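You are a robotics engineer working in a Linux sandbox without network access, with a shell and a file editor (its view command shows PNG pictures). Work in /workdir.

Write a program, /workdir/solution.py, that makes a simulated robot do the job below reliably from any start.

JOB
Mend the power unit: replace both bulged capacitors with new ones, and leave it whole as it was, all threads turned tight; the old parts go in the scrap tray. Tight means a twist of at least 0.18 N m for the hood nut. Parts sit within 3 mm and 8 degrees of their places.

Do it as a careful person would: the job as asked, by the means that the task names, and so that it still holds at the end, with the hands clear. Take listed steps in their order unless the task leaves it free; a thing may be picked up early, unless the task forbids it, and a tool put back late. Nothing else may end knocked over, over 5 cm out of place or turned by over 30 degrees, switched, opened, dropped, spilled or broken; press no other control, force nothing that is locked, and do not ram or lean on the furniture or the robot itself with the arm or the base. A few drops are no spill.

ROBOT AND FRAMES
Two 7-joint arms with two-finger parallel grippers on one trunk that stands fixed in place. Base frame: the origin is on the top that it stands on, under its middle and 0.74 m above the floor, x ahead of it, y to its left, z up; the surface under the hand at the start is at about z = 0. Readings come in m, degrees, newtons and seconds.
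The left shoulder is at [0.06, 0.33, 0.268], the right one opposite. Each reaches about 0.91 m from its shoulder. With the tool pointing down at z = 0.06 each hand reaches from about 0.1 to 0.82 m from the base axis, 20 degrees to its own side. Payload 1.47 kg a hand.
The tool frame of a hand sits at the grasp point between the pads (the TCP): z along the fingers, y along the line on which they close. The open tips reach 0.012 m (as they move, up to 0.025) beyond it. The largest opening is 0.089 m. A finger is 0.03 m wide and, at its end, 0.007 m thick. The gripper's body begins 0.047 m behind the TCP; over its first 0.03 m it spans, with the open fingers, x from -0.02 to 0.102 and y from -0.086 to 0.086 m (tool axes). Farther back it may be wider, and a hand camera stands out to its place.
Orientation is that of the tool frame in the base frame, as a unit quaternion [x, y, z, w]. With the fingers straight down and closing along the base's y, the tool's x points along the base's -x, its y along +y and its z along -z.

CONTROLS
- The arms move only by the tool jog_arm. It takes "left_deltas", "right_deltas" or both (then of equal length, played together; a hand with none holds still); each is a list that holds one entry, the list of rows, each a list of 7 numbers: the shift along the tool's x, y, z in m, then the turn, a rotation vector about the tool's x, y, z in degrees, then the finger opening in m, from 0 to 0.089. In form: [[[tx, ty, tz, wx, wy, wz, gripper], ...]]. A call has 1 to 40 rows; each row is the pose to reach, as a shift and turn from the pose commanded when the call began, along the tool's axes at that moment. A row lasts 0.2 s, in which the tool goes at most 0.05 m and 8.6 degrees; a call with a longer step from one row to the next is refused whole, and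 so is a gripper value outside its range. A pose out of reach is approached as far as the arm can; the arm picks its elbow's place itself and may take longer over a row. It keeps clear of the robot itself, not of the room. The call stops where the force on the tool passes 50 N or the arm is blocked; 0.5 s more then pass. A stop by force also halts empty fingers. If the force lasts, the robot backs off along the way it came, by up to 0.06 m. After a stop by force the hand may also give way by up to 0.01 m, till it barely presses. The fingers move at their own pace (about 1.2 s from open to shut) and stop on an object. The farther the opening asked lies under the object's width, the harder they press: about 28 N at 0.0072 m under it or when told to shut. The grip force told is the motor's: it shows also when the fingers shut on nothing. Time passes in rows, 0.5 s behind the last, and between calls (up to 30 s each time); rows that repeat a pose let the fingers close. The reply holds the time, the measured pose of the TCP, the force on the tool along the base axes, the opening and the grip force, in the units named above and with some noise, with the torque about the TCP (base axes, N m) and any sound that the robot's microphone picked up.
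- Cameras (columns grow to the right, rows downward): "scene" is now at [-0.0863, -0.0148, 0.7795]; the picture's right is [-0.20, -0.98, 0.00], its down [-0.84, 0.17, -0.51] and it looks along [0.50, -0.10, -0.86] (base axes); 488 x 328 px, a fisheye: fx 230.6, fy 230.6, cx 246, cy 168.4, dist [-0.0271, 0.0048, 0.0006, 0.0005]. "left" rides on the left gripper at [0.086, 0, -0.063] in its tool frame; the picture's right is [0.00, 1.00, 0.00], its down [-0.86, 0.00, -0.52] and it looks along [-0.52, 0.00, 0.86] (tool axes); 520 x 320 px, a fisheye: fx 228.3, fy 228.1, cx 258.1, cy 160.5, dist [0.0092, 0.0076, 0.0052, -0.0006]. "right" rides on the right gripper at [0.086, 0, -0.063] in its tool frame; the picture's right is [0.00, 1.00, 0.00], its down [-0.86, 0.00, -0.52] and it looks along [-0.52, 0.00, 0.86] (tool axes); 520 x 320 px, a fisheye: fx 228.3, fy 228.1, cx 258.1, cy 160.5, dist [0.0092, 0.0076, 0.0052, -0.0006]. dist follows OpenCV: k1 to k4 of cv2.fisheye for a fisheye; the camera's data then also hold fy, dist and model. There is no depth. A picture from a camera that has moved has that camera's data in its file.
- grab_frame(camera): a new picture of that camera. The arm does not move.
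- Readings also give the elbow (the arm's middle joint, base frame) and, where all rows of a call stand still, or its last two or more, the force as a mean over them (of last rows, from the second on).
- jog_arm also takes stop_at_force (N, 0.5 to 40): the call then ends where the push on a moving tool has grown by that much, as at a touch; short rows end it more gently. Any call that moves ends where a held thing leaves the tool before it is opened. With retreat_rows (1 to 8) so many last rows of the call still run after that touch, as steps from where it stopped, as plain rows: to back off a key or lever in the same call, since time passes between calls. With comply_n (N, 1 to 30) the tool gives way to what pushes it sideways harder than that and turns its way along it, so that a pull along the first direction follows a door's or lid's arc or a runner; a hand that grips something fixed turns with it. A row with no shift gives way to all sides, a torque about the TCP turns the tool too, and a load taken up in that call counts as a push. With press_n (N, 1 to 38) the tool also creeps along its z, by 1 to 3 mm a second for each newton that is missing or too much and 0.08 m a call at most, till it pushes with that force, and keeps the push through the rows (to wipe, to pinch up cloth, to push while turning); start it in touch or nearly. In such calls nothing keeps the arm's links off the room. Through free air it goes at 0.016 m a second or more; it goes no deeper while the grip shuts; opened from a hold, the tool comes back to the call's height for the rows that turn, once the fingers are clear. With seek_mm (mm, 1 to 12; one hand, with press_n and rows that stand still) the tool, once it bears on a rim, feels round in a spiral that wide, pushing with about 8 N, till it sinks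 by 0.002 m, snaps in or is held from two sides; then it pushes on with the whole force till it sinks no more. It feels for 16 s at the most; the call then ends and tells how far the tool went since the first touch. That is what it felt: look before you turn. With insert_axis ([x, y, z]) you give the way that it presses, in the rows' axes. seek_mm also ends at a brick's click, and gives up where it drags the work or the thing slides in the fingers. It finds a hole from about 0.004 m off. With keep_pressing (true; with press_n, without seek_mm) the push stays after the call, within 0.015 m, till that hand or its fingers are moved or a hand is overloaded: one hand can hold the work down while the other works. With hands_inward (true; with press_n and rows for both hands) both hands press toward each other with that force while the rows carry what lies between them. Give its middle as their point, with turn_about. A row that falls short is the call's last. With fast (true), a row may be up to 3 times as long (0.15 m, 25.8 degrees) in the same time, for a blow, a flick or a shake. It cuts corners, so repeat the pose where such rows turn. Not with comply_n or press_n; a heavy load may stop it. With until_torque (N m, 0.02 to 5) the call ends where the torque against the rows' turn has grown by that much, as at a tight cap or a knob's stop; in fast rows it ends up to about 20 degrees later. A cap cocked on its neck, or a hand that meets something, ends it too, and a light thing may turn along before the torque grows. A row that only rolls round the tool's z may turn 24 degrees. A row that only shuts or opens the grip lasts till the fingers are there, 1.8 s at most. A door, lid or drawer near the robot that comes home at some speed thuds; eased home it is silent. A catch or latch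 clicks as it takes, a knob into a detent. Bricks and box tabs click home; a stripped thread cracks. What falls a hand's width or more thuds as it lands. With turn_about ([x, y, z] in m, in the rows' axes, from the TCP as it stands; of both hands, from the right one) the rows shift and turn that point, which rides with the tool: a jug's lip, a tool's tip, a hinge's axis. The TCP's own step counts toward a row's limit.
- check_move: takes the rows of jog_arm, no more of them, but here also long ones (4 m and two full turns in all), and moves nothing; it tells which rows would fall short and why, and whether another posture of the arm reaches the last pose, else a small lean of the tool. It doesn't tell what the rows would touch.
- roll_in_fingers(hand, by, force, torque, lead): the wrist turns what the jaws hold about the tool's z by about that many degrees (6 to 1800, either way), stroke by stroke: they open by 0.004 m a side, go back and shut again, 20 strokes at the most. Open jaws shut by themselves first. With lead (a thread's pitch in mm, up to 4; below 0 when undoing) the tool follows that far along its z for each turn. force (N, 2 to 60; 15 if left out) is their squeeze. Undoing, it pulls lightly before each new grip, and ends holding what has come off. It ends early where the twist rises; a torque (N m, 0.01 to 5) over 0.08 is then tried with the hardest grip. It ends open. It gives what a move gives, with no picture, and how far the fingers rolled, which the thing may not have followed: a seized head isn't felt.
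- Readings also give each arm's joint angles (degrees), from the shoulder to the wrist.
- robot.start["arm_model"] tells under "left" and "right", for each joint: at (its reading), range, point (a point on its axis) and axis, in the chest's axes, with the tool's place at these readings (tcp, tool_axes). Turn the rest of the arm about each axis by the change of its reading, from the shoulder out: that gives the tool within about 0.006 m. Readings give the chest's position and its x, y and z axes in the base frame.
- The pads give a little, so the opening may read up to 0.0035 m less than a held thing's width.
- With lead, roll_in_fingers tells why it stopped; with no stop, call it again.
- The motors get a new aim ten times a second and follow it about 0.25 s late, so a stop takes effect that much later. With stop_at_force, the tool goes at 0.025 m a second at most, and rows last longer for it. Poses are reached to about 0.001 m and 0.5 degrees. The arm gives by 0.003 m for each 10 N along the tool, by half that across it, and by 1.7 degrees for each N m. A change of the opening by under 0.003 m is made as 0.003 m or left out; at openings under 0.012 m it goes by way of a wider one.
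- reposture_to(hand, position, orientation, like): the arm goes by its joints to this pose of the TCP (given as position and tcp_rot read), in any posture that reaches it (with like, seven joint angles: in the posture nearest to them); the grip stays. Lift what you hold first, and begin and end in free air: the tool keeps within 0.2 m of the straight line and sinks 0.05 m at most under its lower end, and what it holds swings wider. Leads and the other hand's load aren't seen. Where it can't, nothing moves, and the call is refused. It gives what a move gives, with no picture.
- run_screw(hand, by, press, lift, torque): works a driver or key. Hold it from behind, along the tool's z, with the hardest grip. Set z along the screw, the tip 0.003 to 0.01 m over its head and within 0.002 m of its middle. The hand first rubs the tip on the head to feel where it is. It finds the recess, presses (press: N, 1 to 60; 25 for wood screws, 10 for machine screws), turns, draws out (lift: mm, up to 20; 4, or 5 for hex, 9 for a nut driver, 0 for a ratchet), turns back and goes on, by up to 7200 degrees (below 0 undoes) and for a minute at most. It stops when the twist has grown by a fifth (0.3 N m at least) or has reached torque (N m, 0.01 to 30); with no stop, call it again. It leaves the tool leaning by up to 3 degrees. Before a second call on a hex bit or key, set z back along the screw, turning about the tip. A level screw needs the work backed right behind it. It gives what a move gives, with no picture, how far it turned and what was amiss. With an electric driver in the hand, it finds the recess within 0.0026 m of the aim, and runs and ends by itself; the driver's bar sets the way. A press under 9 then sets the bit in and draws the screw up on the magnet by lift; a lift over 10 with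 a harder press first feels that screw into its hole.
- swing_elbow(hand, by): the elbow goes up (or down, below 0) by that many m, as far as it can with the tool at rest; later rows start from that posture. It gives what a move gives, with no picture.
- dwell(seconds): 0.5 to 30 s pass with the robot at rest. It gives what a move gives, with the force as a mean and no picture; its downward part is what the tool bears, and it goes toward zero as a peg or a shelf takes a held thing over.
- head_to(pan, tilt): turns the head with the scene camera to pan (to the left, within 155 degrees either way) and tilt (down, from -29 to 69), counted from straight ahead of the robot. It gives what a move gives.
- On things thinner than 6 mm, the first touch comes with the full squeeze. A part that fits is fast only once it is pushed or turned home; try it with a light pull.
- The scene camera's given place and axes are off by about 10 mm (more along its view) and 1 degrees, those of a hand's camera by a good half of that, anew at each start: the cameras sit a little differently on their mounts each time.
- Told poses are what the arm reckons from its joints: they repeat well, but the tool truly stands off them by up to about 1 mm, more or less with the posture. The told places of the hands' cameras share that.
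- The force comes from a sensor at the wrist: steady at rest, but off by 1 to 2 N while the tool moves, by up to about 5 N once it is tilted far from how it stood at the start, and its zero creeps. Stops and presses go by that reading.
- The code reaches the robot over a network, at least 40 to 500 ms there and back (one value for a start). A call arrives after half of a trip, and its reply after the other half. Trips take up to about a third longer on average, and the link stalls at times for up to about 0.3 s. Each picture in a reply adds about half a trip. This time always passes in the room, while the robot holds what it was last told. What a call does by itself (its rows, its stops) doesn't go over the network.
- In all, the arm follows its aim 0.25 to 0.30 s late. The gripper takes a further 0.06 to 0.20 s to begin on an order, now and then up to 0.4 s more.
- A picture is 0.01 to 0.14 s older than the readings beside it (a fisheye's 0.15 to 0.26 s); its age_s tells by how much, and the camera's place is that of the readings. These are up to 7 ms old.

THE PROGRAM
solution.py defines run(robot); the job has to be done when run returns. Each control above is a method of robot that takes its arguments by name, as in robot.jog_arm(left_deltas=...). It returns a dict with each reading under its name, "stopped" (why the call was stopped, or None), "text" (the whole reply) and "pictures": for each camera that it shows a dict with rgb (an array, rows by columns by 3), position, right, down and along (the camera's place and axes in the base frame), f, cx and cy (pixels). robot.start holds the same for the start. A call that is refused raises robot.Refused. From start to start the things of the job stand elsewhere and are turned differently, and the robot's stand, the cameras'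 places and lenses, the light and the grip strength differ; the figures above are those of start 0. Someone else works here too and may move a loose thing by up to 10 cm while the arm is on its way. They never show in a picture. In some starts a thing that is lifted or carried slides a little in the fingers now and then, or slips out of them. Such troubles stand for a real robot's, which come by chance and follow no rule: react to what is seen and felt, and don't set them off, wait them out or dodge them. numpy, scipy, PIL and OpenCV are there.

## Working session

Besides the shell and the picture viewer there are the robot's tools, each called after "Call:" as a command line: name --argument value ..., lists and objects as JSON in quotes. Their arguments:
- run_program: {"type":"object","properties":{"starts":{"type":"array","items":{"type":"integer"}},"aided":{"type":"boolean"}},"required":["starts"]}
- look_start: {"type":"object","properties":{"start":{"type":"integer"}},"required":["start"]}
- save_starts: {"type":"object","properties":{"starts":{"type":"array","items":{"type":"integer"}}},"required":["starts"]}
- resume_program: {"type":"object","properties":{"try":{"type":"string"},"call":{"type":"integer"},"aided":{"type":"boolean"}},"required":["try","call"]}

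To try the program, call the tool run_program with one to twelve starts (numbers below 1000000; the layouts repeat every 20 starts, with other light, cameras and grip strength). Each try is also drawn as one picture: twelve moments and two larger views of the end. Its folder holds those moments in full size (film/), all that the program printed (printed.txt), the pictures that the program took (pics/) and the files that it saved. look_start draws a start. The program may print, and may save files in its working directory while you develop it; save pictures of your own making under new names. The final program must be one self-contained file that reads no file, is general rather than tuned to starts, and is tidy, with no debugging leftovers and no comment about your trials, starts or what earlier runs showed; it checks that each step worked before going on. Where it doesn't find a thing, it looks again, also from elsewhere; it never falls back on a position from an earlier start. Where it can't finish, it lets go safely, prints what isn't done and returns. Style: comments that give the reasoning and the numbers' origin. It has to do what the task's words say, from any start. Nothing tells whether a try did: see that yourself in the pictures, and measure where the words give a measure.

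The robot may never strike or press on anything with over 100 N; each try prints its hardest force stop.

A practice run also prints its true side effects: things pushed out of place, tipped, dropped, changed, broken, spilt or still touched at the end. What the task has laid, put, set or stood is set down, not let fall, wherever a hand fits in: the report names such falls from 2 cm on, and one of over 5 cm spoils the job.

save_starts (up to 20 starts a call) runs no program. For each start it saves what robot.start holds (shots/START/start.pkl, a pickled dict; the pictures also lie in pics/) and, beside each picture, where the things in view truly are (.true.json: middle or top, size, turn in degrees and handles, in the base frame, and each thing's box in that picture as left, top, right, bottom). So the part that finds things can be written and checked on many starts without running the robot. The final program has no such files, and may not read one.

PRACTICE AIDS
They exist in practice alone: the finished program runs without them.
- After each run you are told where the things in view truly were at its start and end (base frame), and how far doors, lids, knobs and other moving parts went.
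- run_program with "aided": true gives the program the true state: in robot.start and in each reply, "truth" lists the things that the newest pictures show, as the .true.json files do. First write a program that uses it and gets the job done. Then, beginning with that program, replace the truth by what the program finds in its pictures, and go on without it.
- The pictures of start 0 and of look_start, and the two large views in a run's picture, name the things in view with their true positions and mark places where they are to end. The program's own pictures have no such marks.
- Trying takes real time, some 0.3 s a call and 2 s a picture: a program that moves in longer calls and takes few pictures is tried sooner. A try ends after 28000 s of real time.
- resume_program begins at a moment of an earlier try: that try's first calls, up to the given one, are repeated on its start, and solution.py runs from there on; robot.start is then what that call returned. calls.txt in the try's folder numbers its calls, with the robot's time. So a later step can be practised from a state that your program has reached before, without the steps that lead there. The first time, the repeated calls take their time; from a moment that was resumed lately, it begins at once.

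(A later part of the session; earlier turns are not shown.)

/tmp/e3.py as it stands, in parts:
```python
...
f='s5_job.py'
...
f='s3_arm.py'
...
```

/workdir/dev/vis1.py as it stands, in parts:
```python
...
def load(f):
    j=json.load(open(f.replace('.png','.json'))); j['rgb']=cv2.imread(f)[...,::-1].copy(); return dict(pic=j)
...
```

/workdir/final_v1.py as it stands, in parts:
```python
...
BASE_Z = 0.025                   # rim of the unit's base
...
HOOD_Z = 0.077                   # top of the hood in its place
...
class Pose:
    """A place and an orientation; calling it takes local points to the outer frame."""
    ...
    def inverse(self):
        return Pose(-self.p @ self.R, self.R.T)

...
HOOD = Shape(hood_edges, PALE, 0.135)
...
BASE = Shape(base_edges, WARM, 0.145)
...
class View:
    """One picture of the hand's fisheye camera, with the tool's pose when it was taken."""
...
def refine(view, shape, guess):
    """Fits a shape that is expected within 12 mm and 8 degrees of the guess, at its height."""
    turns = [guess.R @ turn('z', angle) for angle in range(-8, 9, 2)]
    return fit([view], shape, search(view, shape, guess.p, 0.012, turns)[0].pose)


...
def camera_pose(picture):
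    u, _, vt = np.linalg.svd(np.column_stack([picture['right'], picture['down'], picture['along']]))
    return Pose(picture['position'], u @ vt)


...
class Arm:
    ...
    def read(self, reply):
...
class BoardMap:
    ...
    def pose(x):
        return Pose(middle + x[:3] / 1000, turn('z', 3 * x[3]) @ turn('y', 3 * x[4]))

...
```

Call:
run_program --starts '[200,201,202,203,204,205,206,207,208,209,210,211]'

```text
start 200: the program ran to its end; ended at 882 s after 394 calls; force stops 0; side effects: none; picture: runs/034_start200/film.png
truly, at the start (base frame, m): vented hood middle [0.399, 0.1, 0.062], turned -90.0 degrees; capacitor middle [0.278, -0.143, 0.02], turned 4.0 degrees; capacitor middle [0.319, -0.16, 0.041], turned -90.0 degrees; hood nut middle [0.399, 0.198, 0.083], turned -90.0 degrees; hood nut middle [0.399, 0.002, 0.083], turned -90.0 degrees; scrap top [0.405, -0.168, 0.012], turned 96.0 degrees; power unit middle [0.399, 0.1, 0.05], turned -90.0 degrees; scrap tray middle [0.405, -0.168, 0.02], turned 96.0 degrees; power unit leaflet middle [0.635, 0.1, 0.141], turned -90.0 degrees; power job board middle [0.474, 0.1, 0.012], turned -90.0 degrees
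truly, at the end (base frame, m): vented hood middle [0.399, 0.101, 0.062], turned -90.0 degrees; hood nut middle [0.398, 0.198, 0.083], turned 40.0 degrees; hood nut middle [0.399, 0.002, 0.083], turned 59.0 degrees; bulged capacitor middle [0.396, -0.201, 0.024], turned -84.0 degrees; bulged capacitor middle [0.402, -0.134, 0.024], turned 93.0 degrees; scrap top [0.405, -0.168, 0.012], turned 96.0 degrees; power unit middle [0.398, 0.1, 0.05], turned -90.0 degrees; power job board middle [0.474, 0.1, 0.012], turned -90.0 degrees; power unit leaflet middle [0.635, 0.1, 0.141], turned -90.0 degrees; scrap tray middle [0.405, -0.168, 0.02], turned 96.0 degrees; pocket torch middle [0.085, -0.585, 0.048], turned -86.0 degrees; screen cloth middle [0.293, -0.686, 0.02], its own corners [[0.177, -0.641, 0.001], [0.224, -0.76, 0.001], [0.358, -0.703, 0.001], [0.304, -0.585, 0.001]], 20% lying open; valve carton middle [0.015, -0.585, 0.038], turned -86.0 degrees; caddy leaflet middle [0.529, -0.55, 0.133], turned -90.0 degrees
Done: both capacitors are replaced, the old ones are in the tray and the nuts are tight.

start 201: the program ran to its end; ended at 840 s after 377 calls; force stops 0; side effects: none; picture: runs/034_start201/film.png
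truly, at the start (base frame, m): vented hood middle [0.399, 0.05, 0.062], turned -90.0 degrees; capacitor middle [0.269, -0.13, 0.02], turned -45.0 degrees; capacitor middle [0.319, -0.21, 0.041], turned -90.0 degrees; hood nut middle [0.399, 0.148, 0.083], turned -90.0 degrees; hood nut middle [0.399, -0.048, 0.083], turned -90.0 degrees; scrap top [0.397, -0.24, 0.012], turned -95.0 degrees; scrap tray middle [0.397, -0.24, 0.02], turned -95.0 degrees; power unit middle [0.399, 0.05, 0.05], turned -90.0 degrees; power job board middle [0.474, 0.05, 0.012], turned -90.0 degrees; power unit leaflet middle [0.635, 0.05, 0.141], turned -90.0 degrees; caddy leaflet middle [0.529, -0.6, 0.133], turned -90.0 degrees
truly, at the end (base frame, m): vented hood middle [0.399, 0.051, 0.062], turned -90.0 degrees; hood nut middle [0.399, 0.148, 0.083], turned 51.0 degrees; hood nut middle [0.399, -0.048, 0.083], turned 59.0 degrees; bulged capacitor middle [0.381, -0.266, 0.024], turned 82.0 degrees; bulged capacitor middle [0.392, -0.211, 0.024], turned -92.0 degrees; scrap top [0.397, -0.24, 0.012], turned -95.0 degrees; power unit middle [0.399, 0.05, 0.05], turned -90.0 degrees; power job board middle [0.474, 0.05, 0.012], turned -90.0 degrees; power unit leaflet middle [0.635, 0.05, 0.141], turned -90.0 degrees; scrap tray middle [0.397, -0.24, 0.02], turned -95.0 degrees; pocket torch middle [0.085, -0.635, 0.048], turned -86.0 degrees; valve carton middle [0.015, -0.635, 0.038], turned -86.0 degrees; screen cloth middle [0.293, -0.736, 0.02], its own corners [[0.177, -0.691, 0.001], [0.224, -0.81, 0.001], [0.358, -0.753, 0.001], [0.304, -0.635, 0.001]], 20% lying open; caddy leaflet middle [0.529, -0.6, 0.133], turned -90.0 degrees
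Done: both capacitors are replaced, the old ones are in the tray and the nuts are tight.

start 202: the program ran to its end; ended at 935 s after 421 calls; force stops 0; side effects: none; picture: runs/034_start202/film.png
truly, at the start (base frame, m): vented hood middle [0.399, 0.1, 0.062], turned -90.0 degrees; capacitor middle [0.244, -0.046, 0.02], turned 2.0 degrees; capacitor middle [0.373, -0.139, 0.02], turned -28.0 degrees; hood nut middle [0.399, 0.198, 0.083], turned -90.0 degrees; hood nut middle [0.399, 0.002, 0.083], turned -90.0 degrees; scrap top [0.325, -0.244, 0.012], turned -7.0 degrees; power unit middle [0.399, 0.1, 0.05], turned -90.0 degrees; power job board middle [0.474, 0.1, 0.012], turned -90.0 degrees; power unit leaflet middle [0.635, 0.1, 0.141], turned -90.0 degrees; scrap tray middle [0.325, -0.244, 0.02], turned -7.0 degrees
truly, at the end (base frame, m): vented hood middle [0.4, 0.1, 0.062], turned -90.0 degrees; hood nut middle [0.399, 0.198, 0.083], turned 39.0 degrees; hood nut middle [0.399, 0.002, 0.083], turned 62.0 degrees; bulged capacitor middle [0.359, -0.235, 0.024], turned -13.0 degrees; bulged capacitor middle [0.301, -0.235, 0.024], turned -12.0 degrees; scrap top [0.325, -0.244, 0.012], turned -7.0 degrees; power unit middle [0.399, 0.1, 0.05], turned -90.0 degrees; power job board middle [0.474, 0.1, 0.012], turned -90.0 degrees; power unit leaflet middle [0.635, 0.1, 0.141], turned -90.0 degrees; pocket torch middle [0.085, -0.585, 0.048], turned -86.0 degrees; scrap tray middle [0.325, -0.244, 0.02], turned -7.0 degrees; screen cloth middle [0.293, -0.686, 0.02], its own corners [[0.177, -0.641, 0.001], [0.224, -0.76, 0.001], [0.358, -0.703, 0.001], [0.304, -0.585, 0.001]], 20% lying open; valve carton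 middle [0.015, -0.585, 0.038], turned -86.0 degrees; caddy leaflet middle [0.529, -0.55, 0.133], turned -90.0 degrees
Done: both capacitors are replaced, the old ones are in the tray and the nuts are tight.

start 203: the program ran to its end; ended at 1008 s after 483 calls; force stops 0; side effects: none; picture: runs/034_start203/film.png
truly, at the start (base frame, m): vented hood middle [0.399, 0.1, 0.062], turned -90.0 degrees; capacitor middle [0.25, -0.004, 0.02], turned -162.0 degrees; capacitor middle [0.356, -0.242, 0.02], turned 90.0 degrees; hood nut middle [0.399, 0.198, 0.083], turned -90.0 degrees; hood nut middle [0.399, 0.002, 0.083], turned -90.0 degrees; scrap top [0.434, -0.135, 0.012], turned -90.0 degrees; scrap tray middle [0.434, -0.135, 0.02], turned -90.0 degrees; power unit middle [0.399, 0.1, 0.05], turned -90.0 degrees; power job board middle [0.474, 0.1, 0.012], turned -90.0 degrees; power unit leaflet middle [0.635, 0.1, 0.141], turned -90.0 degrees
truly, at the end (base frame, m): vented hood middle [0.399, 0.101, 0.062], turned -90.0 degrees; hood nut middle [0.399, 0.198, 0.083], turned 33.0 degrees; hood nut middle [0.399, 0.002, 0.083], turned 59.0 degrees; bulged capacitor middle [0.425, -0.163, 0.024], turned 87.0 degrees; bulged capacitor middle [0.432, -0.103, 0.024], turned 91.0 degrees; scrap top [0.434, -0.135, 0.012], turned -90.0 degrees; power unit middle [0.399, 0.1, 0.05], turned -90.0 degrees; power job board middle [0.474, 0.1, 0.012], turned -90.0 degrees; scrap tray middle [0.434, -0.135, 0.02], turned -90.0 degrees; power unit leaflet middle [0.635, 0.1, 0.141], turned -90.0 degrees; pocket torch middle [0.085, -0.585, 0.048], turned -86.0 degrees; screen cloth middle [0.293, -0.686, 0.02], its own corners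 [[0.177, -0.641, 0.001], [0.224, -0.76, 0.001], [0.358, -0.703, 0.001], [0.304, -0.585, 0.001]], 20% lying open; valve carton middle [0.015, -0.585, 0.038], turned -86.0 degrees; caddy leaflet middle [0.529, -0.55, 0.133], turned -90.0 degrees
put back: the part slipped out of the fingers
Done: both capacitors are replaced, the old ones are in the tray and the nuts are tight.

start 204: the program ran to its end; ended at 1232 s after 541 calls; force stops 0; side effects: none; picture: runs/034_start204/film.png
truly, at the start (base frame, m): vented hood middle [0.399, 0.1, 0.062], turned -90.0 degrees; capacitor middle [0.251, -0.112, 0.02], turned 134.0 degrees; capacitor middle [0.355, -0.181, 0.021], turned 127.0 degrees; hood nut middle [0.399, 0.198, 0.083], turned -90.0 degrees; hood nut middle [0.399, 0.002, 0.083], turned -90.0 degrees; scrap top [0.434, -0.135, 0.012], turned -90.0 degrees; scrap tray middle [0.434, -0.135, 0.02], turned -90.0 degrees; power unit middle [0.399, 0.1, 0.05], turned -90.0 degrees; power job board middle [0.474, 0.1, 0.012], turned -90.0 degrees; power unit leaflet middle [0.635, 0.1, 0.141], turned -90.0 degrees
truly, at the end (base frame, m): vented hood middle [0.4, 0.1, 0.062], turned -90.0 degrees; hood nut middle [0.399, 0.198, 0.083], turned 43.0 degrees; hood nut middle [0.399, 0.002, 0.083], turned 57.0 degrees; bulged capacitor middle [0.423, -0.162, 0.024], turned 89.0 degrees; bulged capacitor middle [0.427, -0.104, 0.024], turned 87.0 degrees; scrap top [0.434, -0.135, 0.012], turned -90.0 degrees; power unit middle [0.399, 0.1, 0.05], turned -90.0 degrees; power job board middle [0.474, 0.1, 0.012], turned -90.0 degrees; scrap tray middle [0.434, -0.135, 0.02], turned -90.0 degrees; power unit leaflet middle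 [0.635, 0.1, 0.141], turned -90.0 degrees; pocket torch middle [0.085, -0.585, 0.048], turned -86.0 degrees; screen cloth middle [0.293, -0.686, 0.02], its own corners [[0.177, -0.641, 0.001], [0.224, -0.76, 0.001], [0.358, -0.703, 0.001], [0.304, -0.585, 0.001]], 20% lying open; valve carton middle [0.015, -0.585, 0.038], turned -86.0 degrees; caddy leaflet middle [0.529, -0.55, 0.133], turned -90.0 degrees
install cap: the fingers met something on the way down
install cap: the fingers met something on the way down
put back: the left nut is no longer where it was seen
Done: both capacitors are replaced, the old ones are in the tray and the nuts are tight.

start 205: the program ran to its end; ended at 1004 s after 425 calls; force stops 0; side effects: none; picture: runs/034_start205/film.png
truly, at the start (base frame, m): vented hood middle [0.349, 0.15, 0.062], turned -90.0 degrees; capacitor middle [0.216, -0.093, 0.02], turned 45.0 degrees; capacitor middle [0.269, -0.11, 0.041], turned -90.0 degrees; hood nut middle [0.349, 0.248, 0.083], turned -90.0 degrees; hood nut middle [0.349, 0.052, 0.083], turned -90.0 degrees; scrap top [0.361, -0.146, 0.012], turned -178.0 degrees; scrap tray middle [0.361, -0.146, 0.02], turned -178.0 degrees; power unit leaflet middle [0.585, 0.15, 0.141], turned -90.0 degrees; power unit middle [0.349, 0.15, 0.05], turned -90.0 degrees; power job board middle [0.424, 0.15, 0.012], turned -90.0 degrees
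truly, at the end (base frame, m): vented hood middle [0.349, 0.15, 0.062], turned -89.0 degrees; hood nut middle [0.348, 0.248, 0.083], turned -67.0 degrees; hood nut middle [0.349, 0.052, 0.083], turned 60.0 degrees; bulged capacitor middle [0.329, -0.132, 0.024], turned -175.0 degrees; bulged capacitor middle [0.385, -0.138, 0.024], turned -171.0 degrees; scrap top [0.361, -0.146, 0.012], turned -178.0 degrees; power unit middle [0.349, 0.15, 0.05], turned -90.0 degrees; power job board middle [0.424, 0.15, 0.012], turned -90.0 degrees; power unit leaflet middle [0.585, 0.15, 0.141], turned -90.0 degrees; scrap tray middle [0.361, -0.146, 0.02], turned -178.0 degrees; screen cloth middle [0.243, -0.636, 0.02], its own corners [[0.127, -0.591, 0.001], [0.174, -0.71, 0.001], [0.308, -0.653, 0.001], [0.254, -0.535, 0.001]], 20% lying open; pocket torch middle [0.035, -0.535, 0.048], turned -86.0 degrees; caddy leaflet middle [0.479, -0.5, 0.133], turned -90.0 degrees; valve carton middle [-0.035, -0.535, 0.038], turned -86.0 degrees
Done: both capacitors are replaced, the old ones are in the tray and the nuts are tight.

start 206: the program ran to its end; ended at 1027 s after 497 calls; force stops 0; side effects: none; picture: runs/034_start206/film.png
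truly, at the start (base frame, m): vented hood middle [0.349, 0.2, 0.062], turned -90.0 degrees; capacitor middle [0.21, -0.038, 0.02], turned 162.0 degrees; capacitor middle [0.319, -0.051, 0.02], turned 22.0 degrees; hood nut middle [0.349, 0.298, 0.083], turned -90.0 degrees; hood nut middle [0.349, 0.102, 0.083], turned -90.0 degrees; scrap top [0.384, -0.035, 0.012], turned -90.0 degrees; scrap tray middle [0.384, -0.035, 0.02], turned -90.0 degrees; power unit leaflet middle [0.585, 0.2, 0.141], turned -90.0 degrees; power job board middle [0.424, 0.2, 0.012], turned -90.0 degrees; power unit middle [0.349, 0.2, 0.05], turned -90.0 degrees
truly, at the end (base frame, m): vented hood middle [0.349, 0.202, 0.062], turned -90.0 degrees; hood nut middle [0.348, 0.299, 0.083], turned -71.0 degrees; hood nut middle [0.349, 0.103, 0.083], turned 58.0 degrees; bulged capacitor middle [0.373, -0.061, 0.024], turned 88.0 degrees; bulged capacitor middle [0.39, -0.003, 0.024], turned 96.0 degrees; scrap top [0.384, -0.035, 0.012], turned -90.0 degrees; power unit middle [0.348, 0.201, 0.05], turned -90.0 degrees; power job board middle [0.424, 0.2, 0.012], turned -90.0 degrees; scrap tray middle [0.384, -0.035, 0.02], turned -90.0 degrees; power unit leaflet middle [0.585, 0.2, 0.141], turned -90.0 degrees; screen cloth middle [0.243, -0.586, 0.02], its own corners [[0.127, -0.541, 0.001], [0.174, -0.66, 0.001], [0.308, -0.603, 0.001], [0.255, -0.485, 0.001]], 20% lying open; pocket torch middle [0.035, -0.485, 0.048], turned -86.0 degrees; valve carton middle [-0.035, -0.485, 0.038], turned -86.0 degrees; caddy leaflet middle [0.479, -0.45, 0.133], turned -90.0 degrees
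put back: the part slipped out of the fingers
Done: both capacitors are replaced, the old ones are in the tray and the nuts are tight.

start 207: the program ran to its end; ended at 1098 s after 524 calls; force stops 0; side effects: none; picture: runs/034_start207/film.png
truly, at the start (base frame, m): vented hood middle [0.399, 0.1, 0.062], turned -90.0 degrees; capacitor middle [0.271, -0.136, 0.02], turned -20.0 degrees; capacitor middle [0.321, -0.182, 0.04], turned -105.0 degrees; hood nut middle [0.399, 0.198, 0.083], turned -90.0 degrees; hood nut middle [0.399, 0.002, 0.083], turned -90.0 degrees; scrap top [0.422, -0.155, 0.012], turned 174.0 degrees; power unit middle [0.399, 0.1, 0.05], turned -90.0 degrees; scrap tray middle [0.422, -0.155, 0.02], turned 174.0 degrees; power job board middle [0.474, 0.1, 0.012], turned -90.0 degrees; power unit leaflet middle [0.635, 0.1, 0.141], turned -90.0 degrees
truly, at the end (base frame, m): vented hood middle [0.4, 0.101, 0.062], turned -90.0 degrees; hood nut middle [0.399, 0.198, 0.083], turned 42.0 degrees; hood nut middle [0.399, 0.002, 0.083], turned 102.0 degrees; bulged capacitor middle [0.454, -0.144, 0.024], turned -8.0 degrees; bulged capacitor middle [0.387, -0.144, 0.024], turned 178.0 degrees; scrap top [0.422, -0.155, 0.012], turned 174.0 degrees; power unit middle [0.399, 0.1, 0.05], turned -90.0 degrees; power job board middle [0.474, 0.1, 0.012], turned -90.0 degrees; power unit leaflet middle [0.635, 0.1, 0.141], turned -90.0 degrees; scrap tray middle [0.422, -0.155, 0.02], turned 174.0 degrees; pocket torch middle [0.085, -0.585, 0.048], turned -86.0 degrees; screen cloth middle [0.293, -0.686, 0.02], its own corners [[0.177, -0.641, 0.001], [0.224, -0.76, 0.001], [0.358, -0.703, 0.001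], [0.304, -0.585, 0.001]], 20% lying open; valve carton middle [0.015, -0.585, 0.038], turned -86.0 degrees; caddy leaflet middle [0.529, -0.55, 0.133], turned -90.0 degrees
take off: the part slipped out of the fingers
take off: the part slipped out of the fingers
put back: the part slipped out of the fingers
put back: the part slipped out of the fingers
Done: both capacitors are replaced, the old ones are in the tray and the nuts are tight.

start 208: the program ran to its end; ended at 1008 s after 426 calls; force stops 0; side effects: none; picture: runs/034_start208/film.png
truly, at the start (base frame, m): vented hood middle [0.349, 0.15, 0.062], turned -90.0 degrees; capacitor middle [0.195, 0.076, 0.02], turned -119.0 degrees; capacitor middle [0.279, -0.21, 0.02], turned 146.0 degrees; hood nut middle [0.349, 0.248, 0.083], turned -90.0 degrees; hood nut middle [0.349, 0.052, 0.083], turned -90.0 degrees; scrap top [0.375, -0.102, 0.012], turned -26.0 degrees; scrap tray middle [0.375, -0.102, 0.02], turned -26.0 degrees; power unit leaflet middle [0.585, 0.15, 0.141], turned -90.0 degrees; power unit middle [0.349, 0.15, 0.05], turned -90.0 degrees; power job board middle [0.424, 0.15, 0.012], turned -90.0 degrees
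truly, at the end (base frame, m): vented hood middle [0.35, 0.151, 0.062], turned -90.0 degrees; hood nut middle [0.349, 0.248, 0.083], turned 41.0 degrees; hood nut middle [0.349, 0.052, 0.083], turned 62.0 degrees; bulged capacitor middle [0.409, -0.105, 0.024], turned -27.0 degrees; bulged capacitor middle [0.347, -0.087, 0.024], turned 154.0 degrees; scrap top [0.375, -0.102, 0.012], turned -26.0 degrees; power unit middle [0.349, 0.15, 0.05], turned -90.0 degrees; power job board middle [0.424, 0.15, 0.012], turned -90.0 degrees; power unit leaflet middle [0.585, 0.15, 0.141], turned -90.0 degrees; scrap tray middle [0.375, -0.102, 0.02], turned -26.0 degrees; screen cloth middle [0.243, -0.636, 0.02], its own corners [[0.127, -0.591, 0.001], [0.174, -0.71, 0.001], [0.308, -0.653, 0.001], [0.254, -0.535, 0.001]], 20% lying open; pocket torch middle [0.035, -0.535, 0.048], turned -86.0 degrees; caddy leaflet middle [0.479, -0.5, 0.133], turned -90.0 degrees; valve carton middle [-0.035, -0.535, 0.038], turned -86.0 degrees
Done: both capacitors are replaced, the old ones are in the tray and the nuts are tight.

start 209: the program ran to its end; ended at 890 s after 407 calls; force stops 0; side effects: none; picture: runs/034_start209/film.png
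truly, at the start (base frame, m): vented hood middle [0.349, 0.1, 0.062], turned -90.0 degrees; capacitor middle [0.179, -0.098, 0.02], turned -95.0 degrees; capacitor middle [0.269, -0.16, 0.041], turned -90.0 degrees; hood nut middle [0.349, 0.198, 0.083], turned -90.0 degrees; hood nut middle [0.349, 0.002, 0.083], turned -90.0 degrees; scrap top [0.374, -0.172, 0.012], turned -23.0 degrees; scrap tray middle [0.374, -0.172, 0.02], turned -23.0 degrees; power unit leaflet middle [0.585, 0.1, 0.141], turned -90.0 degrees; power unit middle [0.349, 0.1, 0.05], turned -90.0 degrees; power job board middle [0.424, 0.1, 0.012], turned -90.0 degrees
truly, at the end (base frame, m): vented hood middle [0.35, 0.1, 0.062], turned -90.0 degrees; hood nut middle [0.349, 0.198, 0.083], turned 48.0 degrees; hood nut middle [0.349, 0.002, 0.083], turned -31.0 degrees; bulged capacitor middle [0.408, -0.173, 0.024], turned -25.0 degrees; bulged capacitor middle [0.345, -0.145, 0.024], turned 161.0 degrees; scrap top [0.374, -0.172, 0.012], turned -23.0 degrees; power unit middle [0.349, 0.1, 0.05], turned -90.0 degrees; power job board middle [0.424, 0.1, 0.012], turned -90.0 degrees; power unit leaflet middle [0.585, 0.1, 0.141], turned -90.0 degrees; scrap tray middle [0.374, -0.172, 0.02], turned -23.0 degrees; screen cloth middle [0.243, -0.686, 0.02], its own corners [[0.127, -0.641, 0.001], [0.174, -0.76, 0.001], [0.308, -0.703, 0.001], [0.254, -0.585, 0.001]], 20% lying open; pocket torch middle [0.035, -0.585, 0.048], turned -86.0 degrees; caddy leaflet middle [0.479, -0.55, 0.133], turned -90.0 degrees; valve carton middle [-0.035, -0.585, 0.038], turned -86.0 degrees
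install cap: the capacitor is no longer where it was seen
Done: both capacitors are replaced, the old ones are in the tray and the nuts are tight.

start 210: the program ran to its end; ended at 798 s after 383 calls; force stops 0; side effects: none; picture: runs/034_start210/film.png
truly, at the start (base frame, m): vented hood middle [0.399, 0.1, 0.062], turned -90.0 degrees; capacitor middle [0.266, -0.067, 0.02], turned -110.0 degrees; capacitor middle [0.319, -0.16, 0.041], turned -90.0 degrees; hood nut middle [0.399, 0.198, 0.083], turned -90.0 degrees; hood nut middle [0.399, 0.002, 0.083], turned -90.0 degrees; scrap top [0.434, -0.135, 0.012], turned -90.0 degrees; power unit middle [0.399, 0.1, 0.05], turned -90.0 degrees; power unit leaflet middle [0.635, 0.1, 0.141], turned -90.0 degrees; power job board middle [0.474, 0.1, 0.012], turned -90.0 degrees; scrap tray middle [0.434, -0.135, 0.02], turned -90.0 degrees
truly, at the end (base frame, m): vented hood middle [0.399, 0.101, 0.062], turned -90.0 degrees; hood nut middle [0.398, 0.198, 0.083], turned -51.0 degrees; hood nut middle [0.399, 0.002, 0.083], turned 58.0 degrees; bulged capacitor middle [0.421, -0.161, 0.024], turned 88.0 degrees; bulged capacitor middle [0.433, -0.11, 0.024], turned -91.0 degrees; scrap top [0.434, -0.135, 0.012], turned -90.0 degrees; power unit middle [0.399, 0.1, 0.05], turned -90.0 degrees; power job board middle [0.474, 0.1, 0.012], turned -90.0 degrees; scrap tray middle [0.434, -0.135, 0.02], turned -90.0 degrees; power unit leaflet middle [0.635, 0.1, 0.141], turned -90.0 degrees; pocket torch middle [0.085, -0.585, 0.048], turned -86.0 degrees; screen cloth middle [0.293, -0.686, 0.02], its own corners [[0.177, -0.641, 0.001], [0.224, -0.76, 0.001], [0.358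, -0.703, 0.001], [0.305, -0.585, 0.001]], 20% lying open; valve carton middle [0.015, -0.585, 0.038], turned -86.0 degrees; caddy leaflet middle [0.529, -0.55, 0.133], turned -90.0 degrees
Done: both capacitors are replaced, the old ones are in the tray and the nuts are tight.

start 211: the program ran to its end; ended at 1382 s after 602 calls; force stops 0; side effects: none; picture: runs/034_start211/film.png
truly, at the start (base frame, m): vented hood middle [0.399, 0.1, 0.062], turned -90.0 degrees; capacitor middle [0.267, 0.104, 0.02], turned 158.0 degrees; capacitor middle [0.363, -0.245, 0.02], turned 63.0 degrees; hood nut middle [0.399, 0.198, 0.083], turned -90.0 degrees; hood nut middle [0.399, 0.002, 0.083], turned -90.0 degrees; scrap top [0.434, -0.135, 0.012], turned -90.0 degrees; scrap tray middle [0.434, -0.135, 0.02], turned -90.0 degrees; power unit middle [0.399, 0.1, 0.05], turned -90.0 degrees; power unit leaflet middle [0.635, 0.1, 0.141], turned -90.0 degrees; power job board middle [0.474, 0.1, 0.012], turned -90.0 degrees
truly, at the end (base frame, m): vented hood middle [0.396, 0.102, 0.062], turned -88.0 degrees; hood nut middle [0.393, 0.2, 0.083], turned 20.0 degrees; hood nut middle [0.399, 0.004, 0.083], turned -14.0 degrees; bulged capacitor middle [0.42, -0.161, 0.024], turned 87.0 degrees; bulged capacitor middle [0.427, -0.108, 0.024], turned -90.0 degrees; scrap top [0.434, -0.135, 0.012], turned -90.0 degrees; power unit middle [0.396, 0.102, 0.05], turned -88.0 degrees; power job board middle [0.474, 0.1, 0.012], turned -90.0 degrees; scrap tray middle [0.434, -0.135, 0.02], turned -90.0 degrees; power unit leaflet middle [0.635, 0.1, 0.141], turned -90.0 degrees; pocket torch middle [0.085, -0.585, 0.048], turned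 -86.0 degrees; screen cloth middle [0.293, -0.686, 0.02], its own corners [[0.177, -0.641, 0.001], [0.224, -0.76, 0.001], [0.358, -0.703, 0.001], [0.304, -0.585, 0.001]], 20% lying open; valve carton middle [0.015, -0.585, 0.038], turned -86.0 degrees; caddy leaflet middle [0.529, -0.55, 0.133], turned -90.0 degrees
take off: the part slipped out of the fingers
put back: the part slipped out of the fingers
Done: both capacitors are replaced, the old ones are in the tray and the nuts are tight.
```

View /workdir/runs/034_start211/film.png

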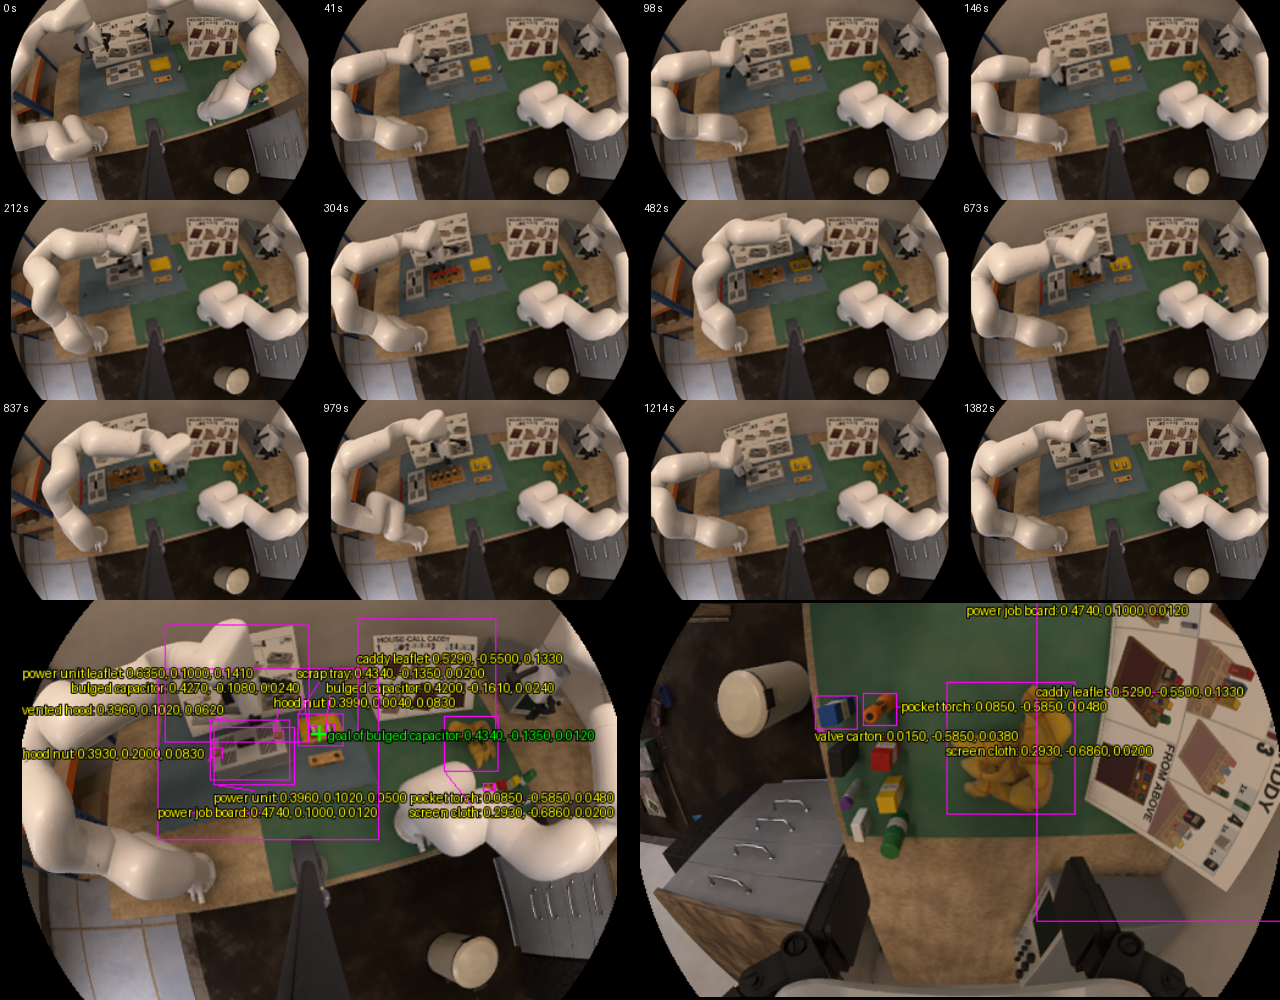

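```bash
cd /workdir/runs/034_start211; ls; head -5 calls.txt | cut -c1-300; ls pics | head -6; ls pics | wc -l; ls film; cat pics/$(ls pics | grep json | sed -n 5p)
```

```text
calls.txt
film
film.png
pics
printed.txt
solution.py
1 4.4 s jog_arm
2 10.1 s jog_arm
3 10.3 s grab_frame
4 17.4 s jog_arm
5 17.6 s grab_frame
000_left.json
000_left.png
000_right.json
000_right.png
000_scene.json
000_scene.png
296
00_0s.png
01_41s.png
02_98s.png
03_146s.png
04_212s.png
05_304s.png
06_482s.png
07_673s.png
08_837s.png
09_979s.png
10_1214s.png
11_1382s.png
{"position": [0.4207, 0.1827, 0.2359], "right": [0.9687, -0.2485, -0.0022], "down": [-0.2116, -0.83, 0.5161], "along": [-0.13, -0.4993, -0.8566], "f": 228.3, "cx": 258.1, "cy": 160.5, "fy": 228.1, "dist": [0.0092, 0.0076, 0.0052, -0.0006], "model": "fisheye", "age_s": 0.233}
```

```bash
cd /workdir; cat > dev/inside.py <<'EOF'
import sys,glob,json,cv2,numpy as np
rows=[]
for d in sys.argv[1:]:
    c=[]
    for j in sorted(glob.glob(d+'/pics/*_left.json'),key=lambda f:int(f.split('/')[-1].split('_')[0])):
        m=json.load(open(j))
        if abs(m['position'][2]-0.218)<0.004 and m['right'][0]**2>0.97 and m['position'][0]>0.33 and m['along'][1]>0:
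            im=cv2.imread(j[:-4]+'png'); mid=im[150:300,200:320].reshape(-1,3).astype(int)
            c.append((j,im,np.mean(mid[:,2]>1.6*mid[:,0]+8)))
    c=[x for x in c if x[2]>0.25]
    # last two distinct sightings of the open unit: without and with the bar
    red=lambda im:np.mean((im[100:300,245:275,2].astype(int)>2.4*im[100:300,245:275,1].astype(int)+10))
    wb=[x for x in c if red(x[1])>0.2]; nb=[x for x in c if red(x[1])<=0.2]
    t=[cv2.resize(x[1][60:320,160:360],None,fx=1.25,fy=1.25,interpolation=cv2.INTER_CUBIC) for x in (nb[-1],(wb or c)[-1])]
    t=np.hstack(t); cv2.putText(t,d.split('start')[-1],(4,18),0,0.6,(0,255,0),2); rows.append(t)
while len(rows)%3: rows.append(rows[0]*0)
cv2.imwrite('/workdir/view/a.png',np.vstack([np.hstack(rows[i:i+3]) for i in range(0,len(rows),3)]))
EOF
python3 dev/inside.py runs/034_*
```

```text
(no output)
```

View /workdir/view/a.png

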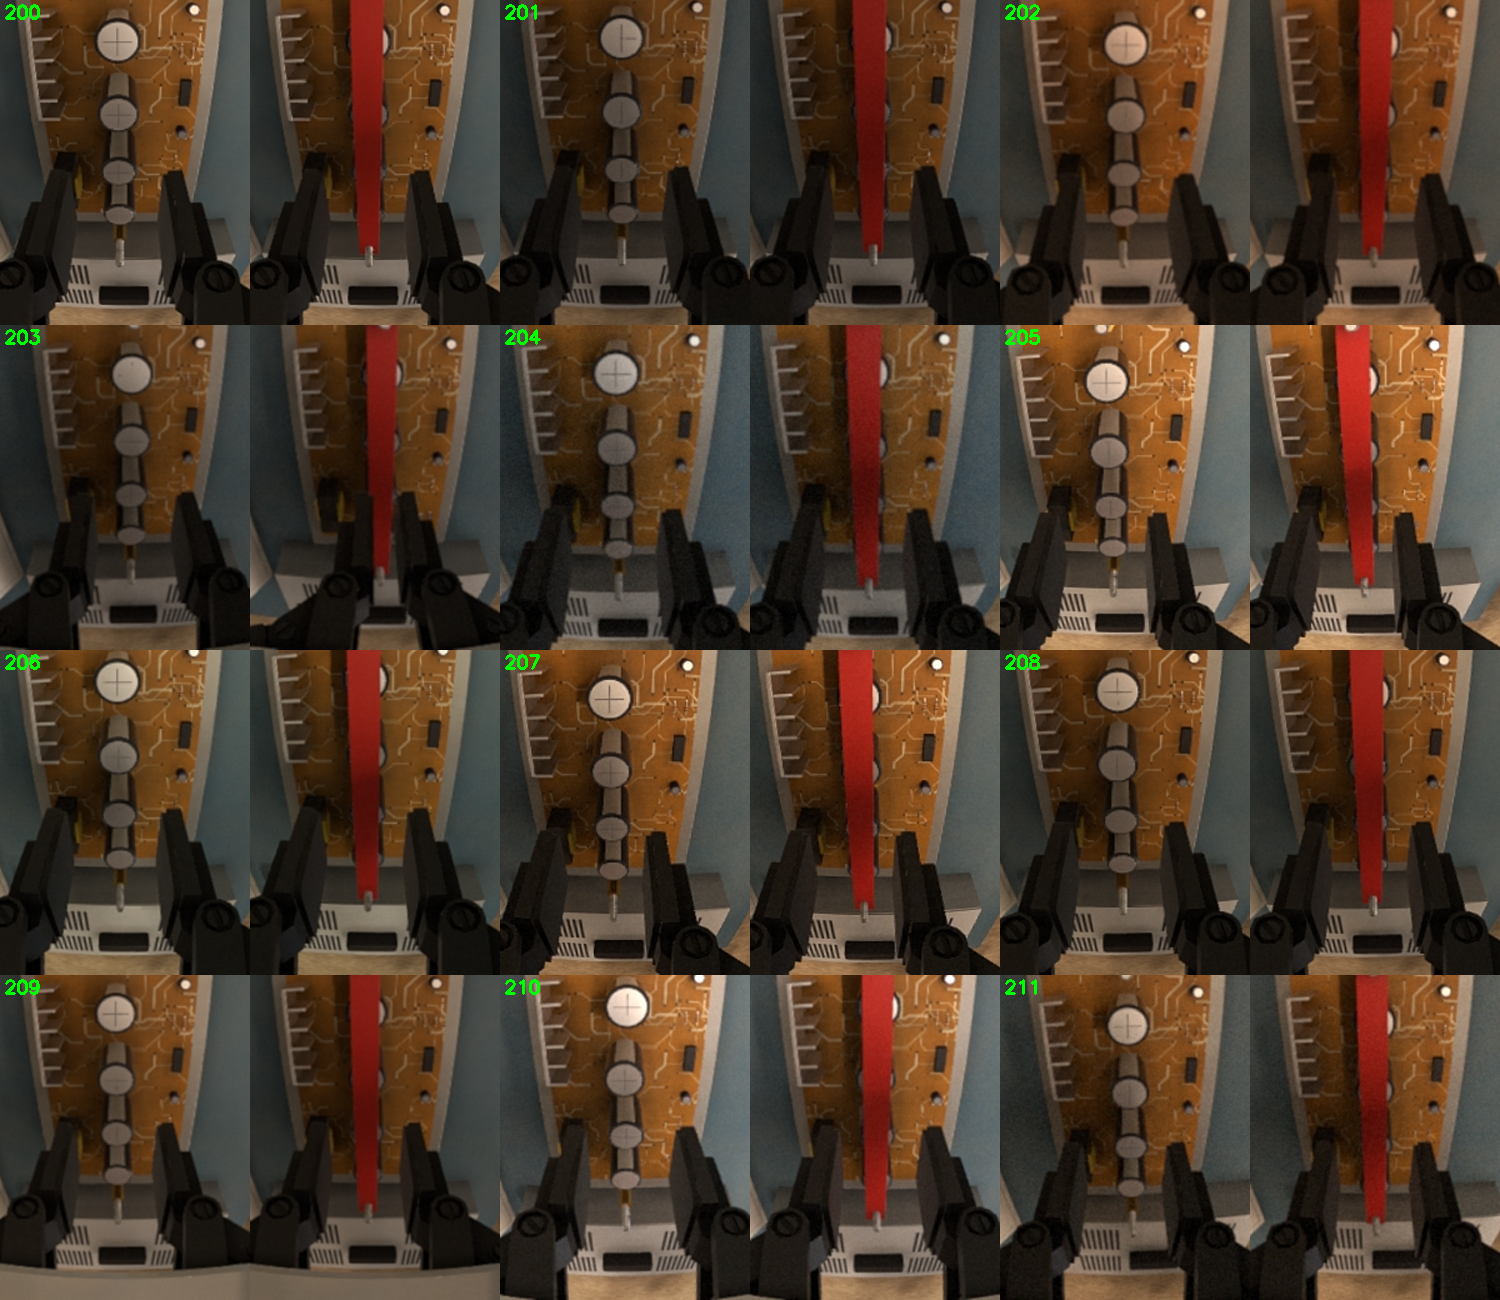

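```bash
cd /workdir; cat > dev/track.py <<'EOF'
import sys,glob,json,cv2,numpy as np
exec(open('/workdir/final_v1.py').read())
d=sys.argv[1]; U=Pose([float(sys.argv[2]),float(sys.argv[3]),0])
calls=[l.split() for l in open(d+'/calls.txt')]
grabs=[(int(c[0]),float(c[1])) for c in calls if c[3]=='grab_frame']
files=sorted(glob.glob(d+'/pics/*_left.json'),key=lambda f:int(f.split('/')[-1].split('_')[0]))[1:]
mount=Pose([0.086,0,-0.063],np.column_stack([[0,1,0],[-0.857,0,-0.515],[-0.515,0,0.857]]))
print(len(grabs),len(files))
for j,(n,t) in zip(files,grabs):
    m=json.load(open(j)); m['rgb']=cv2.imread(j[:-4]+'png')[...,::-1]
    cam=camera_pose(m); v=View(m,cam@mount.inverse(),mount,0.04)
    if abs(v.tool.p[0]-U.p[0])>0.02 or abs(v.tool.p[1]-U.p[1])>0.16: continue
    out=[]
    for name,shape,z in (('base',BASE,BASE_Z),('hood',HOOD,HOOD_Z)):
        try:
            k=refine(v,shape,U@Pose([0,0,z]))
            if k.quality>0.5: out.append(f'{name} {k.quality:.2f} {np.round((k.pose.p-U.p)[:2]*1000,1)} {k.pose.yaw:.2f}')
        except Exception as e: pass
    print(j.split('/')[-1][:3],n,t,np.round(v.tool.p*1000),*out)
EOF
python3 dev/track.py runs/034_start211 0.399 0.1
```

```text
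145 145
007 5 17.6 [399.  99. 173.] hood 0.62 [ 1.5 -1.5] 0.50
022 17 38.2 [400. 198. 135.] hood 0.56 [2.4 2. ] 0.52
068 49 141.2 [387. 246.  79.]
089 66 180.5 [400.   2. 136.]
119 89 270.6 [400.  82. 167.] hood 0.58 [0.6 1.7] 0.53
121 91 272.5 [400. 100. 146.] hood 0.55 [0.7 1.6] 0.51
138 106 304.4 [400.  89. 166.] base 0.73 [0.3 3.3] 0.73
140 108 306.4 [400.  83. 135.] base 0.69 [0.4 3.1] 0.70
154 121 333.3 [401.  79. 156.] base 0.71 [0.2 3.2] 0.74
168 134 353.8 [400.  79. 109.] base 0.61 [0.9 3.1] 0.62
188 152 389.0 [400. 166. 109.]
207 170 423.5 [400.  81. 156.] base 0.73 [0.3 3.3] 0.80
289 246 597.7 [401.  78.  82.] base 0.56 [1.3 3.3] 0.67
299 255 611.5 [400.  81. 156.] base 0.74 [0.2 3.3] 0.80
333 287 696.3 [402.  17. 126.] base 0.69 [0.  2.3] 0.71
335 289 702.3 [392. -33. 125.] base 0.62 [-0.2 -0.8] 0.11
340 293 710.3 [380.  -7. 161.] base 0.76 [-0.9  1.8] 0.66
342 295 719.9 [397. -49. 125.] base 0.63 [-0.6 -0.9] 0.54
391 341 847.0 [379. 143. 161.] base 0.58 [0.5 0.9] 0.77
449 397 963.4 [400. 167.  81.]
464 411 989.5 [400.  80. 156.] base 0.72 [-3.4  4.9] 2.36
476 423 1012.5 [397.  85. 126.] base 0.61 [-2.8  5.3] 2.36
483 430 1023.9 [397.  91. 166.] base 0.70 [-3.4  4.8] 2.40
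485 432 1025.8 [397.  82. 156.] base 0.70 [-3.2  4.9] 2.42
501 447 1053.7 [396. 103. 177.]
508 454 1068.9 [397.  84. 168.] hood 0.59 [-2.5  4. ] 2.09
510 456 1070.9 [397.  92. 208.] hood 0.83 [-2.8  3.7] 2.10
525 470 1092.5 [395. 200. 126.] hood 0.54 [-3.3  3.9] 2.04
534 479 1105.8 [393. 253. 187.] hood 0.63 [-1.4  5.4] 2.30
536 481 1108.3 [398.  91. 208.] hood 0.83 [-3.1  4.2] 2.14
560 505 1142.9 [398.  92. 208.] hood 0.79 [-3.  4.] 2.15
575 519 1166.2 [399.   5. 127.]
582 526 1175.8 [399.  57. 187.] hood 0.73 [-3.2  3.3] 2.07
584 528 1178.2 [394. 201. 136.] hood 0.55 [-0.9  4.4] 2.15
629 571 1288.4 [399.   5. 136.]
```

```bash
cd /workdir; sed -n 392,412p runs/034_start211/calls.txt | tr '\n' ';'; echo; for s in 159 182 118; do echo == $s; grep -E "^\* (touch|pushed|eased|sight)" runs/033_start$s/log.txt | cut -c1-110| head -24; done
```

```text
392 955.6 s jog_arm;393 957.6 s jog_arm;394 960.5 s jog_arm;395 961.8 s jog_arm;396 963.0 s jog_arm;397 963.4 s grab_frame;398 964.9 s jog_arm;399 966.1 s jog_arm;400 967.5 s jog_arm;401 970.3 s jog_arm;402 972.8 s jog_arm;403 974.6 s jog_arm;404 975.8 s jog_arm;405 977.0 s jog_arm;406 979.2 s jog_arm;407 982.8 s reposture_to;408 985.9 s jog_arm;409 986.2 s grab_frame;410 989.2 s jog_arm;411 989.5 s grab_frame;412 992.5 s jog_arm;
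== 159
* sight 0.78 [0.07 0.29 0.  ] 0.003251
* sight 0.79 [-0.74  0.49  0.  ] 0.45
* touch [-0.16 -0.43  7.8 ] [1.4 0.  0.4]
* pushed [ 0.24 -1.13  5.2 ] [ 0.7 -0.2 17.3]
* eased [-0.26 -0.83  6.1 ] [ 3.2 -0.9  3.1]
* pushed [-0.06 -0.53 -1.1 ] [ 1.4  1.3 24.4]
* eased [-0.16 -0.13 -1.1 ] [ 2.8 -1.6 -1.4]
* sight 0.79 [ 0.02 -0.09  0.  ] -0.03972
* touch [-0.54 -0.03  7.9 ] [ 1.7 -0.5  0.1]
* pushed [ 0.16 -1.03  5.5 ] [ 1.3 -0.4 18.1]
* eased [-0.14 -0.63  7.  ] [ 2.6 -1.6  1.6]
* pushed [-0.04 -0.83 -1.1 ] [ 1.4  0.9 24.8]
* eased [-1.04 -0.03 -1.2 ] [-0.8  1.4  5.9]
* sight 0.77 [-0.74  0.27  0.  ] 0.30
* touch [-0.33 -0.14 23.16] [ 1.2 -0.4  0.1]
* pushed [-0.23 -0.44  1.06] [ 1.3 -0.4  0.1]
* sight 0.76 [-0.07 -0.14  0.  ] 0.05033
* touch [-0.04  0.67  0.3 ] [ 1.4 -0.8 -1.8]
* sight 0.92 [ 0.45 -0.19  0.  ] -0.01986
* touch [-0.58 -0.23  0.2 ] [ 1.6 -0.7  1.3]
* sight 0.91 [ 0.15 -0.65  0.  ] 0.05646
* touch [-0.14  0.14  7.9 ] [ 1.3 -0.5  0.1]
* pushed [-0.44  0.24  0.1 ] [-0.1 -1.   5.5]
== 182
* sight 0.80 [ 0.31  0.52 -0.  ] -0.01482
* sight 0.81 [-0.22 -0.01 -0.  ] 0.13
* touch [-0.99  0.42  7.9 ] [-0.7 -1.2  0.7]
* pushed [-0.99 -0.08  0.  ] [ 1.5 -1.8  9.7]
* eased [-0.79 -0.18 -0.1 ] [ 2.3 -0.1  2.6]
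* sight 0.81 [-0.06 -0.1  -0.  ] -0.0185
* touch [-0.76 -0.45  7.8 ] [-5.4  0.8  5.9]
* pushed [-0.86 -0.15 -0.2 ] [-2.7  1.3 17.6]
* eased [-1.16 -0.05 -0.2 ] [ 2.8 -0.6  0.4]
* sight 0.79 [ 0.03 -0.07 -0.  ] -0.02433
* sight 0.79 [-0.    0.21  0.  ] 0.02461
* touch [ 0.21  0.04 23.23] [-0.3 -0.3  0.2]
* pushed [0.11 0.14 9.33] [-0.3  0.   0.7]
* pushed [ 0.11 -0.36  0.13] [-2.4  0.9  5.5]
* sight 0.78 [0.14 0.15 0.  ] -0.03641
* touch [-0.06 -0.7   0.3 ] [-0.5  0.2 -1.3]
* sight 0.95 [ 0.27 -0.06 -0.  ] -0.009424
* touch [ 0.25 -0.4   8.2 ] [-1.3 -0.4  1.3]
* pushed [-0.55 -0.8  -0.2 ] [-1.4 -1.   1.5]
* sight 0.95 [ 0.4  -0.86  0.  ] -0.04643
* touch [-0.52  0.38  7.1 ] [-1.  -0.2  0.5]
* pushed [-0.92  0.08 -0.4 ] [-0.3 -1.8  3.9]
== 118
* sight 0.80 [ 0.07  0.67 -0.  ] 0.05235
* sight 0.80 [-0.33 -0.01 -0.  ] 0.08294
* touch [ 0.12 -0.39  6.8 ] [-0.3  0.1  0.6]
* pushed [ 0.22 -0.19 -0.3 ] [-1.7  0.9 18.4]
* eased [-0.18  0.01 -0.3 ] [ 2.1 -1.8  1.5]
* sight 0.80 [ 0.23 -0.43 -0.  ] -0.05257
* touch [-0.25  0.1   7.5 ] [0.1 0.3 0.6]
* pushed [-0.35  0.2  -0.3 ] [-0.1 -0.2 14.9]
* eased [-0.45  0.2  -0.3 ] [ 2.2 -1.3  1.8]
* sight 0.79 [ 0.16  0.87 -0.  ] 0.07621
* sight 0.80 [-0.16 -0.28 -0.  ] 0.03925
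* touch [-0.29  0.09  5.11] [-0.3 -0.4  0.1]
* pushed [-0.19 -0.41  3.71] [0.1 1.  5.7]
* touch [ 0.14 -0.29  2.03] [-0.4  0.5  0.9]
* sight 0.78 [ 0.29  0.23 -0.  ] -0.001953
* touch [ 0.34 -0.15  0.6 ] [-0.3 -0.1 -1.9]
* sight 0.93 [-0.05  0.37 -0.  ] -0.05027
* touch [ 0.04 -0.03  7.4 ] [-1.  -1.2 -0.2]
* pushed [-0.66 -0.53 -0.2 ] [ 0.2 -0.7  4. ]
* sight 0.93 [0.07 0.29 0.  ] -0.0009695
* touch [ 0.22 -0.98 -0.09] [-0.1 -0.8  0.7]
```

```bash
cd /workdir; cat > dev/shift.py <<'EOF'
import glob,re,numpy as np,collections
by=collections.defaultdict(list)
for f in sorted(glob.glob('/workdir/runs/0*/log.txt')):
    step=None; first=False
    for l in open(f):
        m=re.match(r'== (\d+) ',l)
        if m: step=int(m[1]); first=True
        elif l.startswith('* sight') and first:
            first=False
            v=[float(x) for x in re.findall(r'-?\d+\.?\d*(?:e-?\d+)?',l)]
            if step in (9,10,11,12,13): by[f.split('/')[-2][:3],step].append((round(float(np.hypot(v[1],v[2])),1),f.split('start')[-1][:-8]))
for k in sorted(by):
    if k[1] in (10,11): print(k,len(by[k]),sorted(by[k],reverse=True)[:4])
EOF
python3 dev/shift.py; python3 - <<'P'
import cv2,numpy as np
d='/workdir/runs/034_start211/pics/'
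import glob
fs=sorted(glob.glob(d+'4[4-6]*_left.png')); print([f[-12:] for f in fs])
cv2.imwrite('/workdir/view/a.png',np.vstack([np.hstack([cv2.imread(f) for f in fs[-4:-2]]),np.hstack([cv2.imread(f) for f in fs[-2:]])]))
P
```

```text
('016', 10) 1 [(0.1, '41')]
('016', 11) 1 [(0.2, '41')]
('018', 10) 9 [(0.7, '65'), (0.4, '78'), (0.3, '72'), (0.3, '66')]
('018', 11) 9 [(0.8, '76'), (0.8, '67'), (0.8, '60'), (0.6, '65')]
('019', 11) 4 [(1.3, '82'), (0.9, '85'), (0.5, '91'), (0.2, '88')]
('020', 10) 12 [(0.7, '110'), (0.6, '104'), (0.5, '111'), (0.3, '108')]
('020', 11) 10 [(1.2, '101'), (0.8, '104'), (0.4, '110'), (0.4, '109')]
('022', 10) 10 [(0.6, '106'), (0.4, '115'), (0.4, '112'), (0.3, '119')]
('022', 11) 10 [(0.7, '119'), (0.6, '115'), (0.6, '106'), (0.4, '113')]
('024', 10) 10 [(0.5, '138'), (0.5, '126'), (0.5, '123'), (0.4, '132')]
('024', 11) 8 [(0.6, '138'), (0.4, '132'), (0.4, '124'), (0.3, '131')]
('026', 10) 9 [(0.5, '149'), (0.4, '150'), (0.4, '147'), (0.3, '157')]
('026', 11) 8 [(0.4, '155'), (0.4, '145'), (0.3, '149'), (0.2, '157')]
('028', 10) 12 [(0.6, '173'), (0.4, '179'), (0.3, '171'), (0.3, '167')]
('028', 11) 12 [(0.5, '173'), (0.4, '179'), (0.4, '168'), (0.4, '167')]
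('031', 10) 11 [(0.8, '118'), (0.5, '100'), (0.4, '103'), (0.3, '104')]
('031', 11) 11 [(1.1, '115'), (0.7, '100'), (0.5, '169'), (0.5, '167')]
('033', 10) 12 [(0.6, '137'), (0.5, '118'), (0.5, '111'), (0.4, '146')]
('033', 11) 12 [(0.9, '118'), (0.8, '159'), (0.7, '140'), (0.4, '155')]
['443_left.png', '449_left.png', '462_left.png', '464_left.png', '466_left.png', '469_left.png']
```

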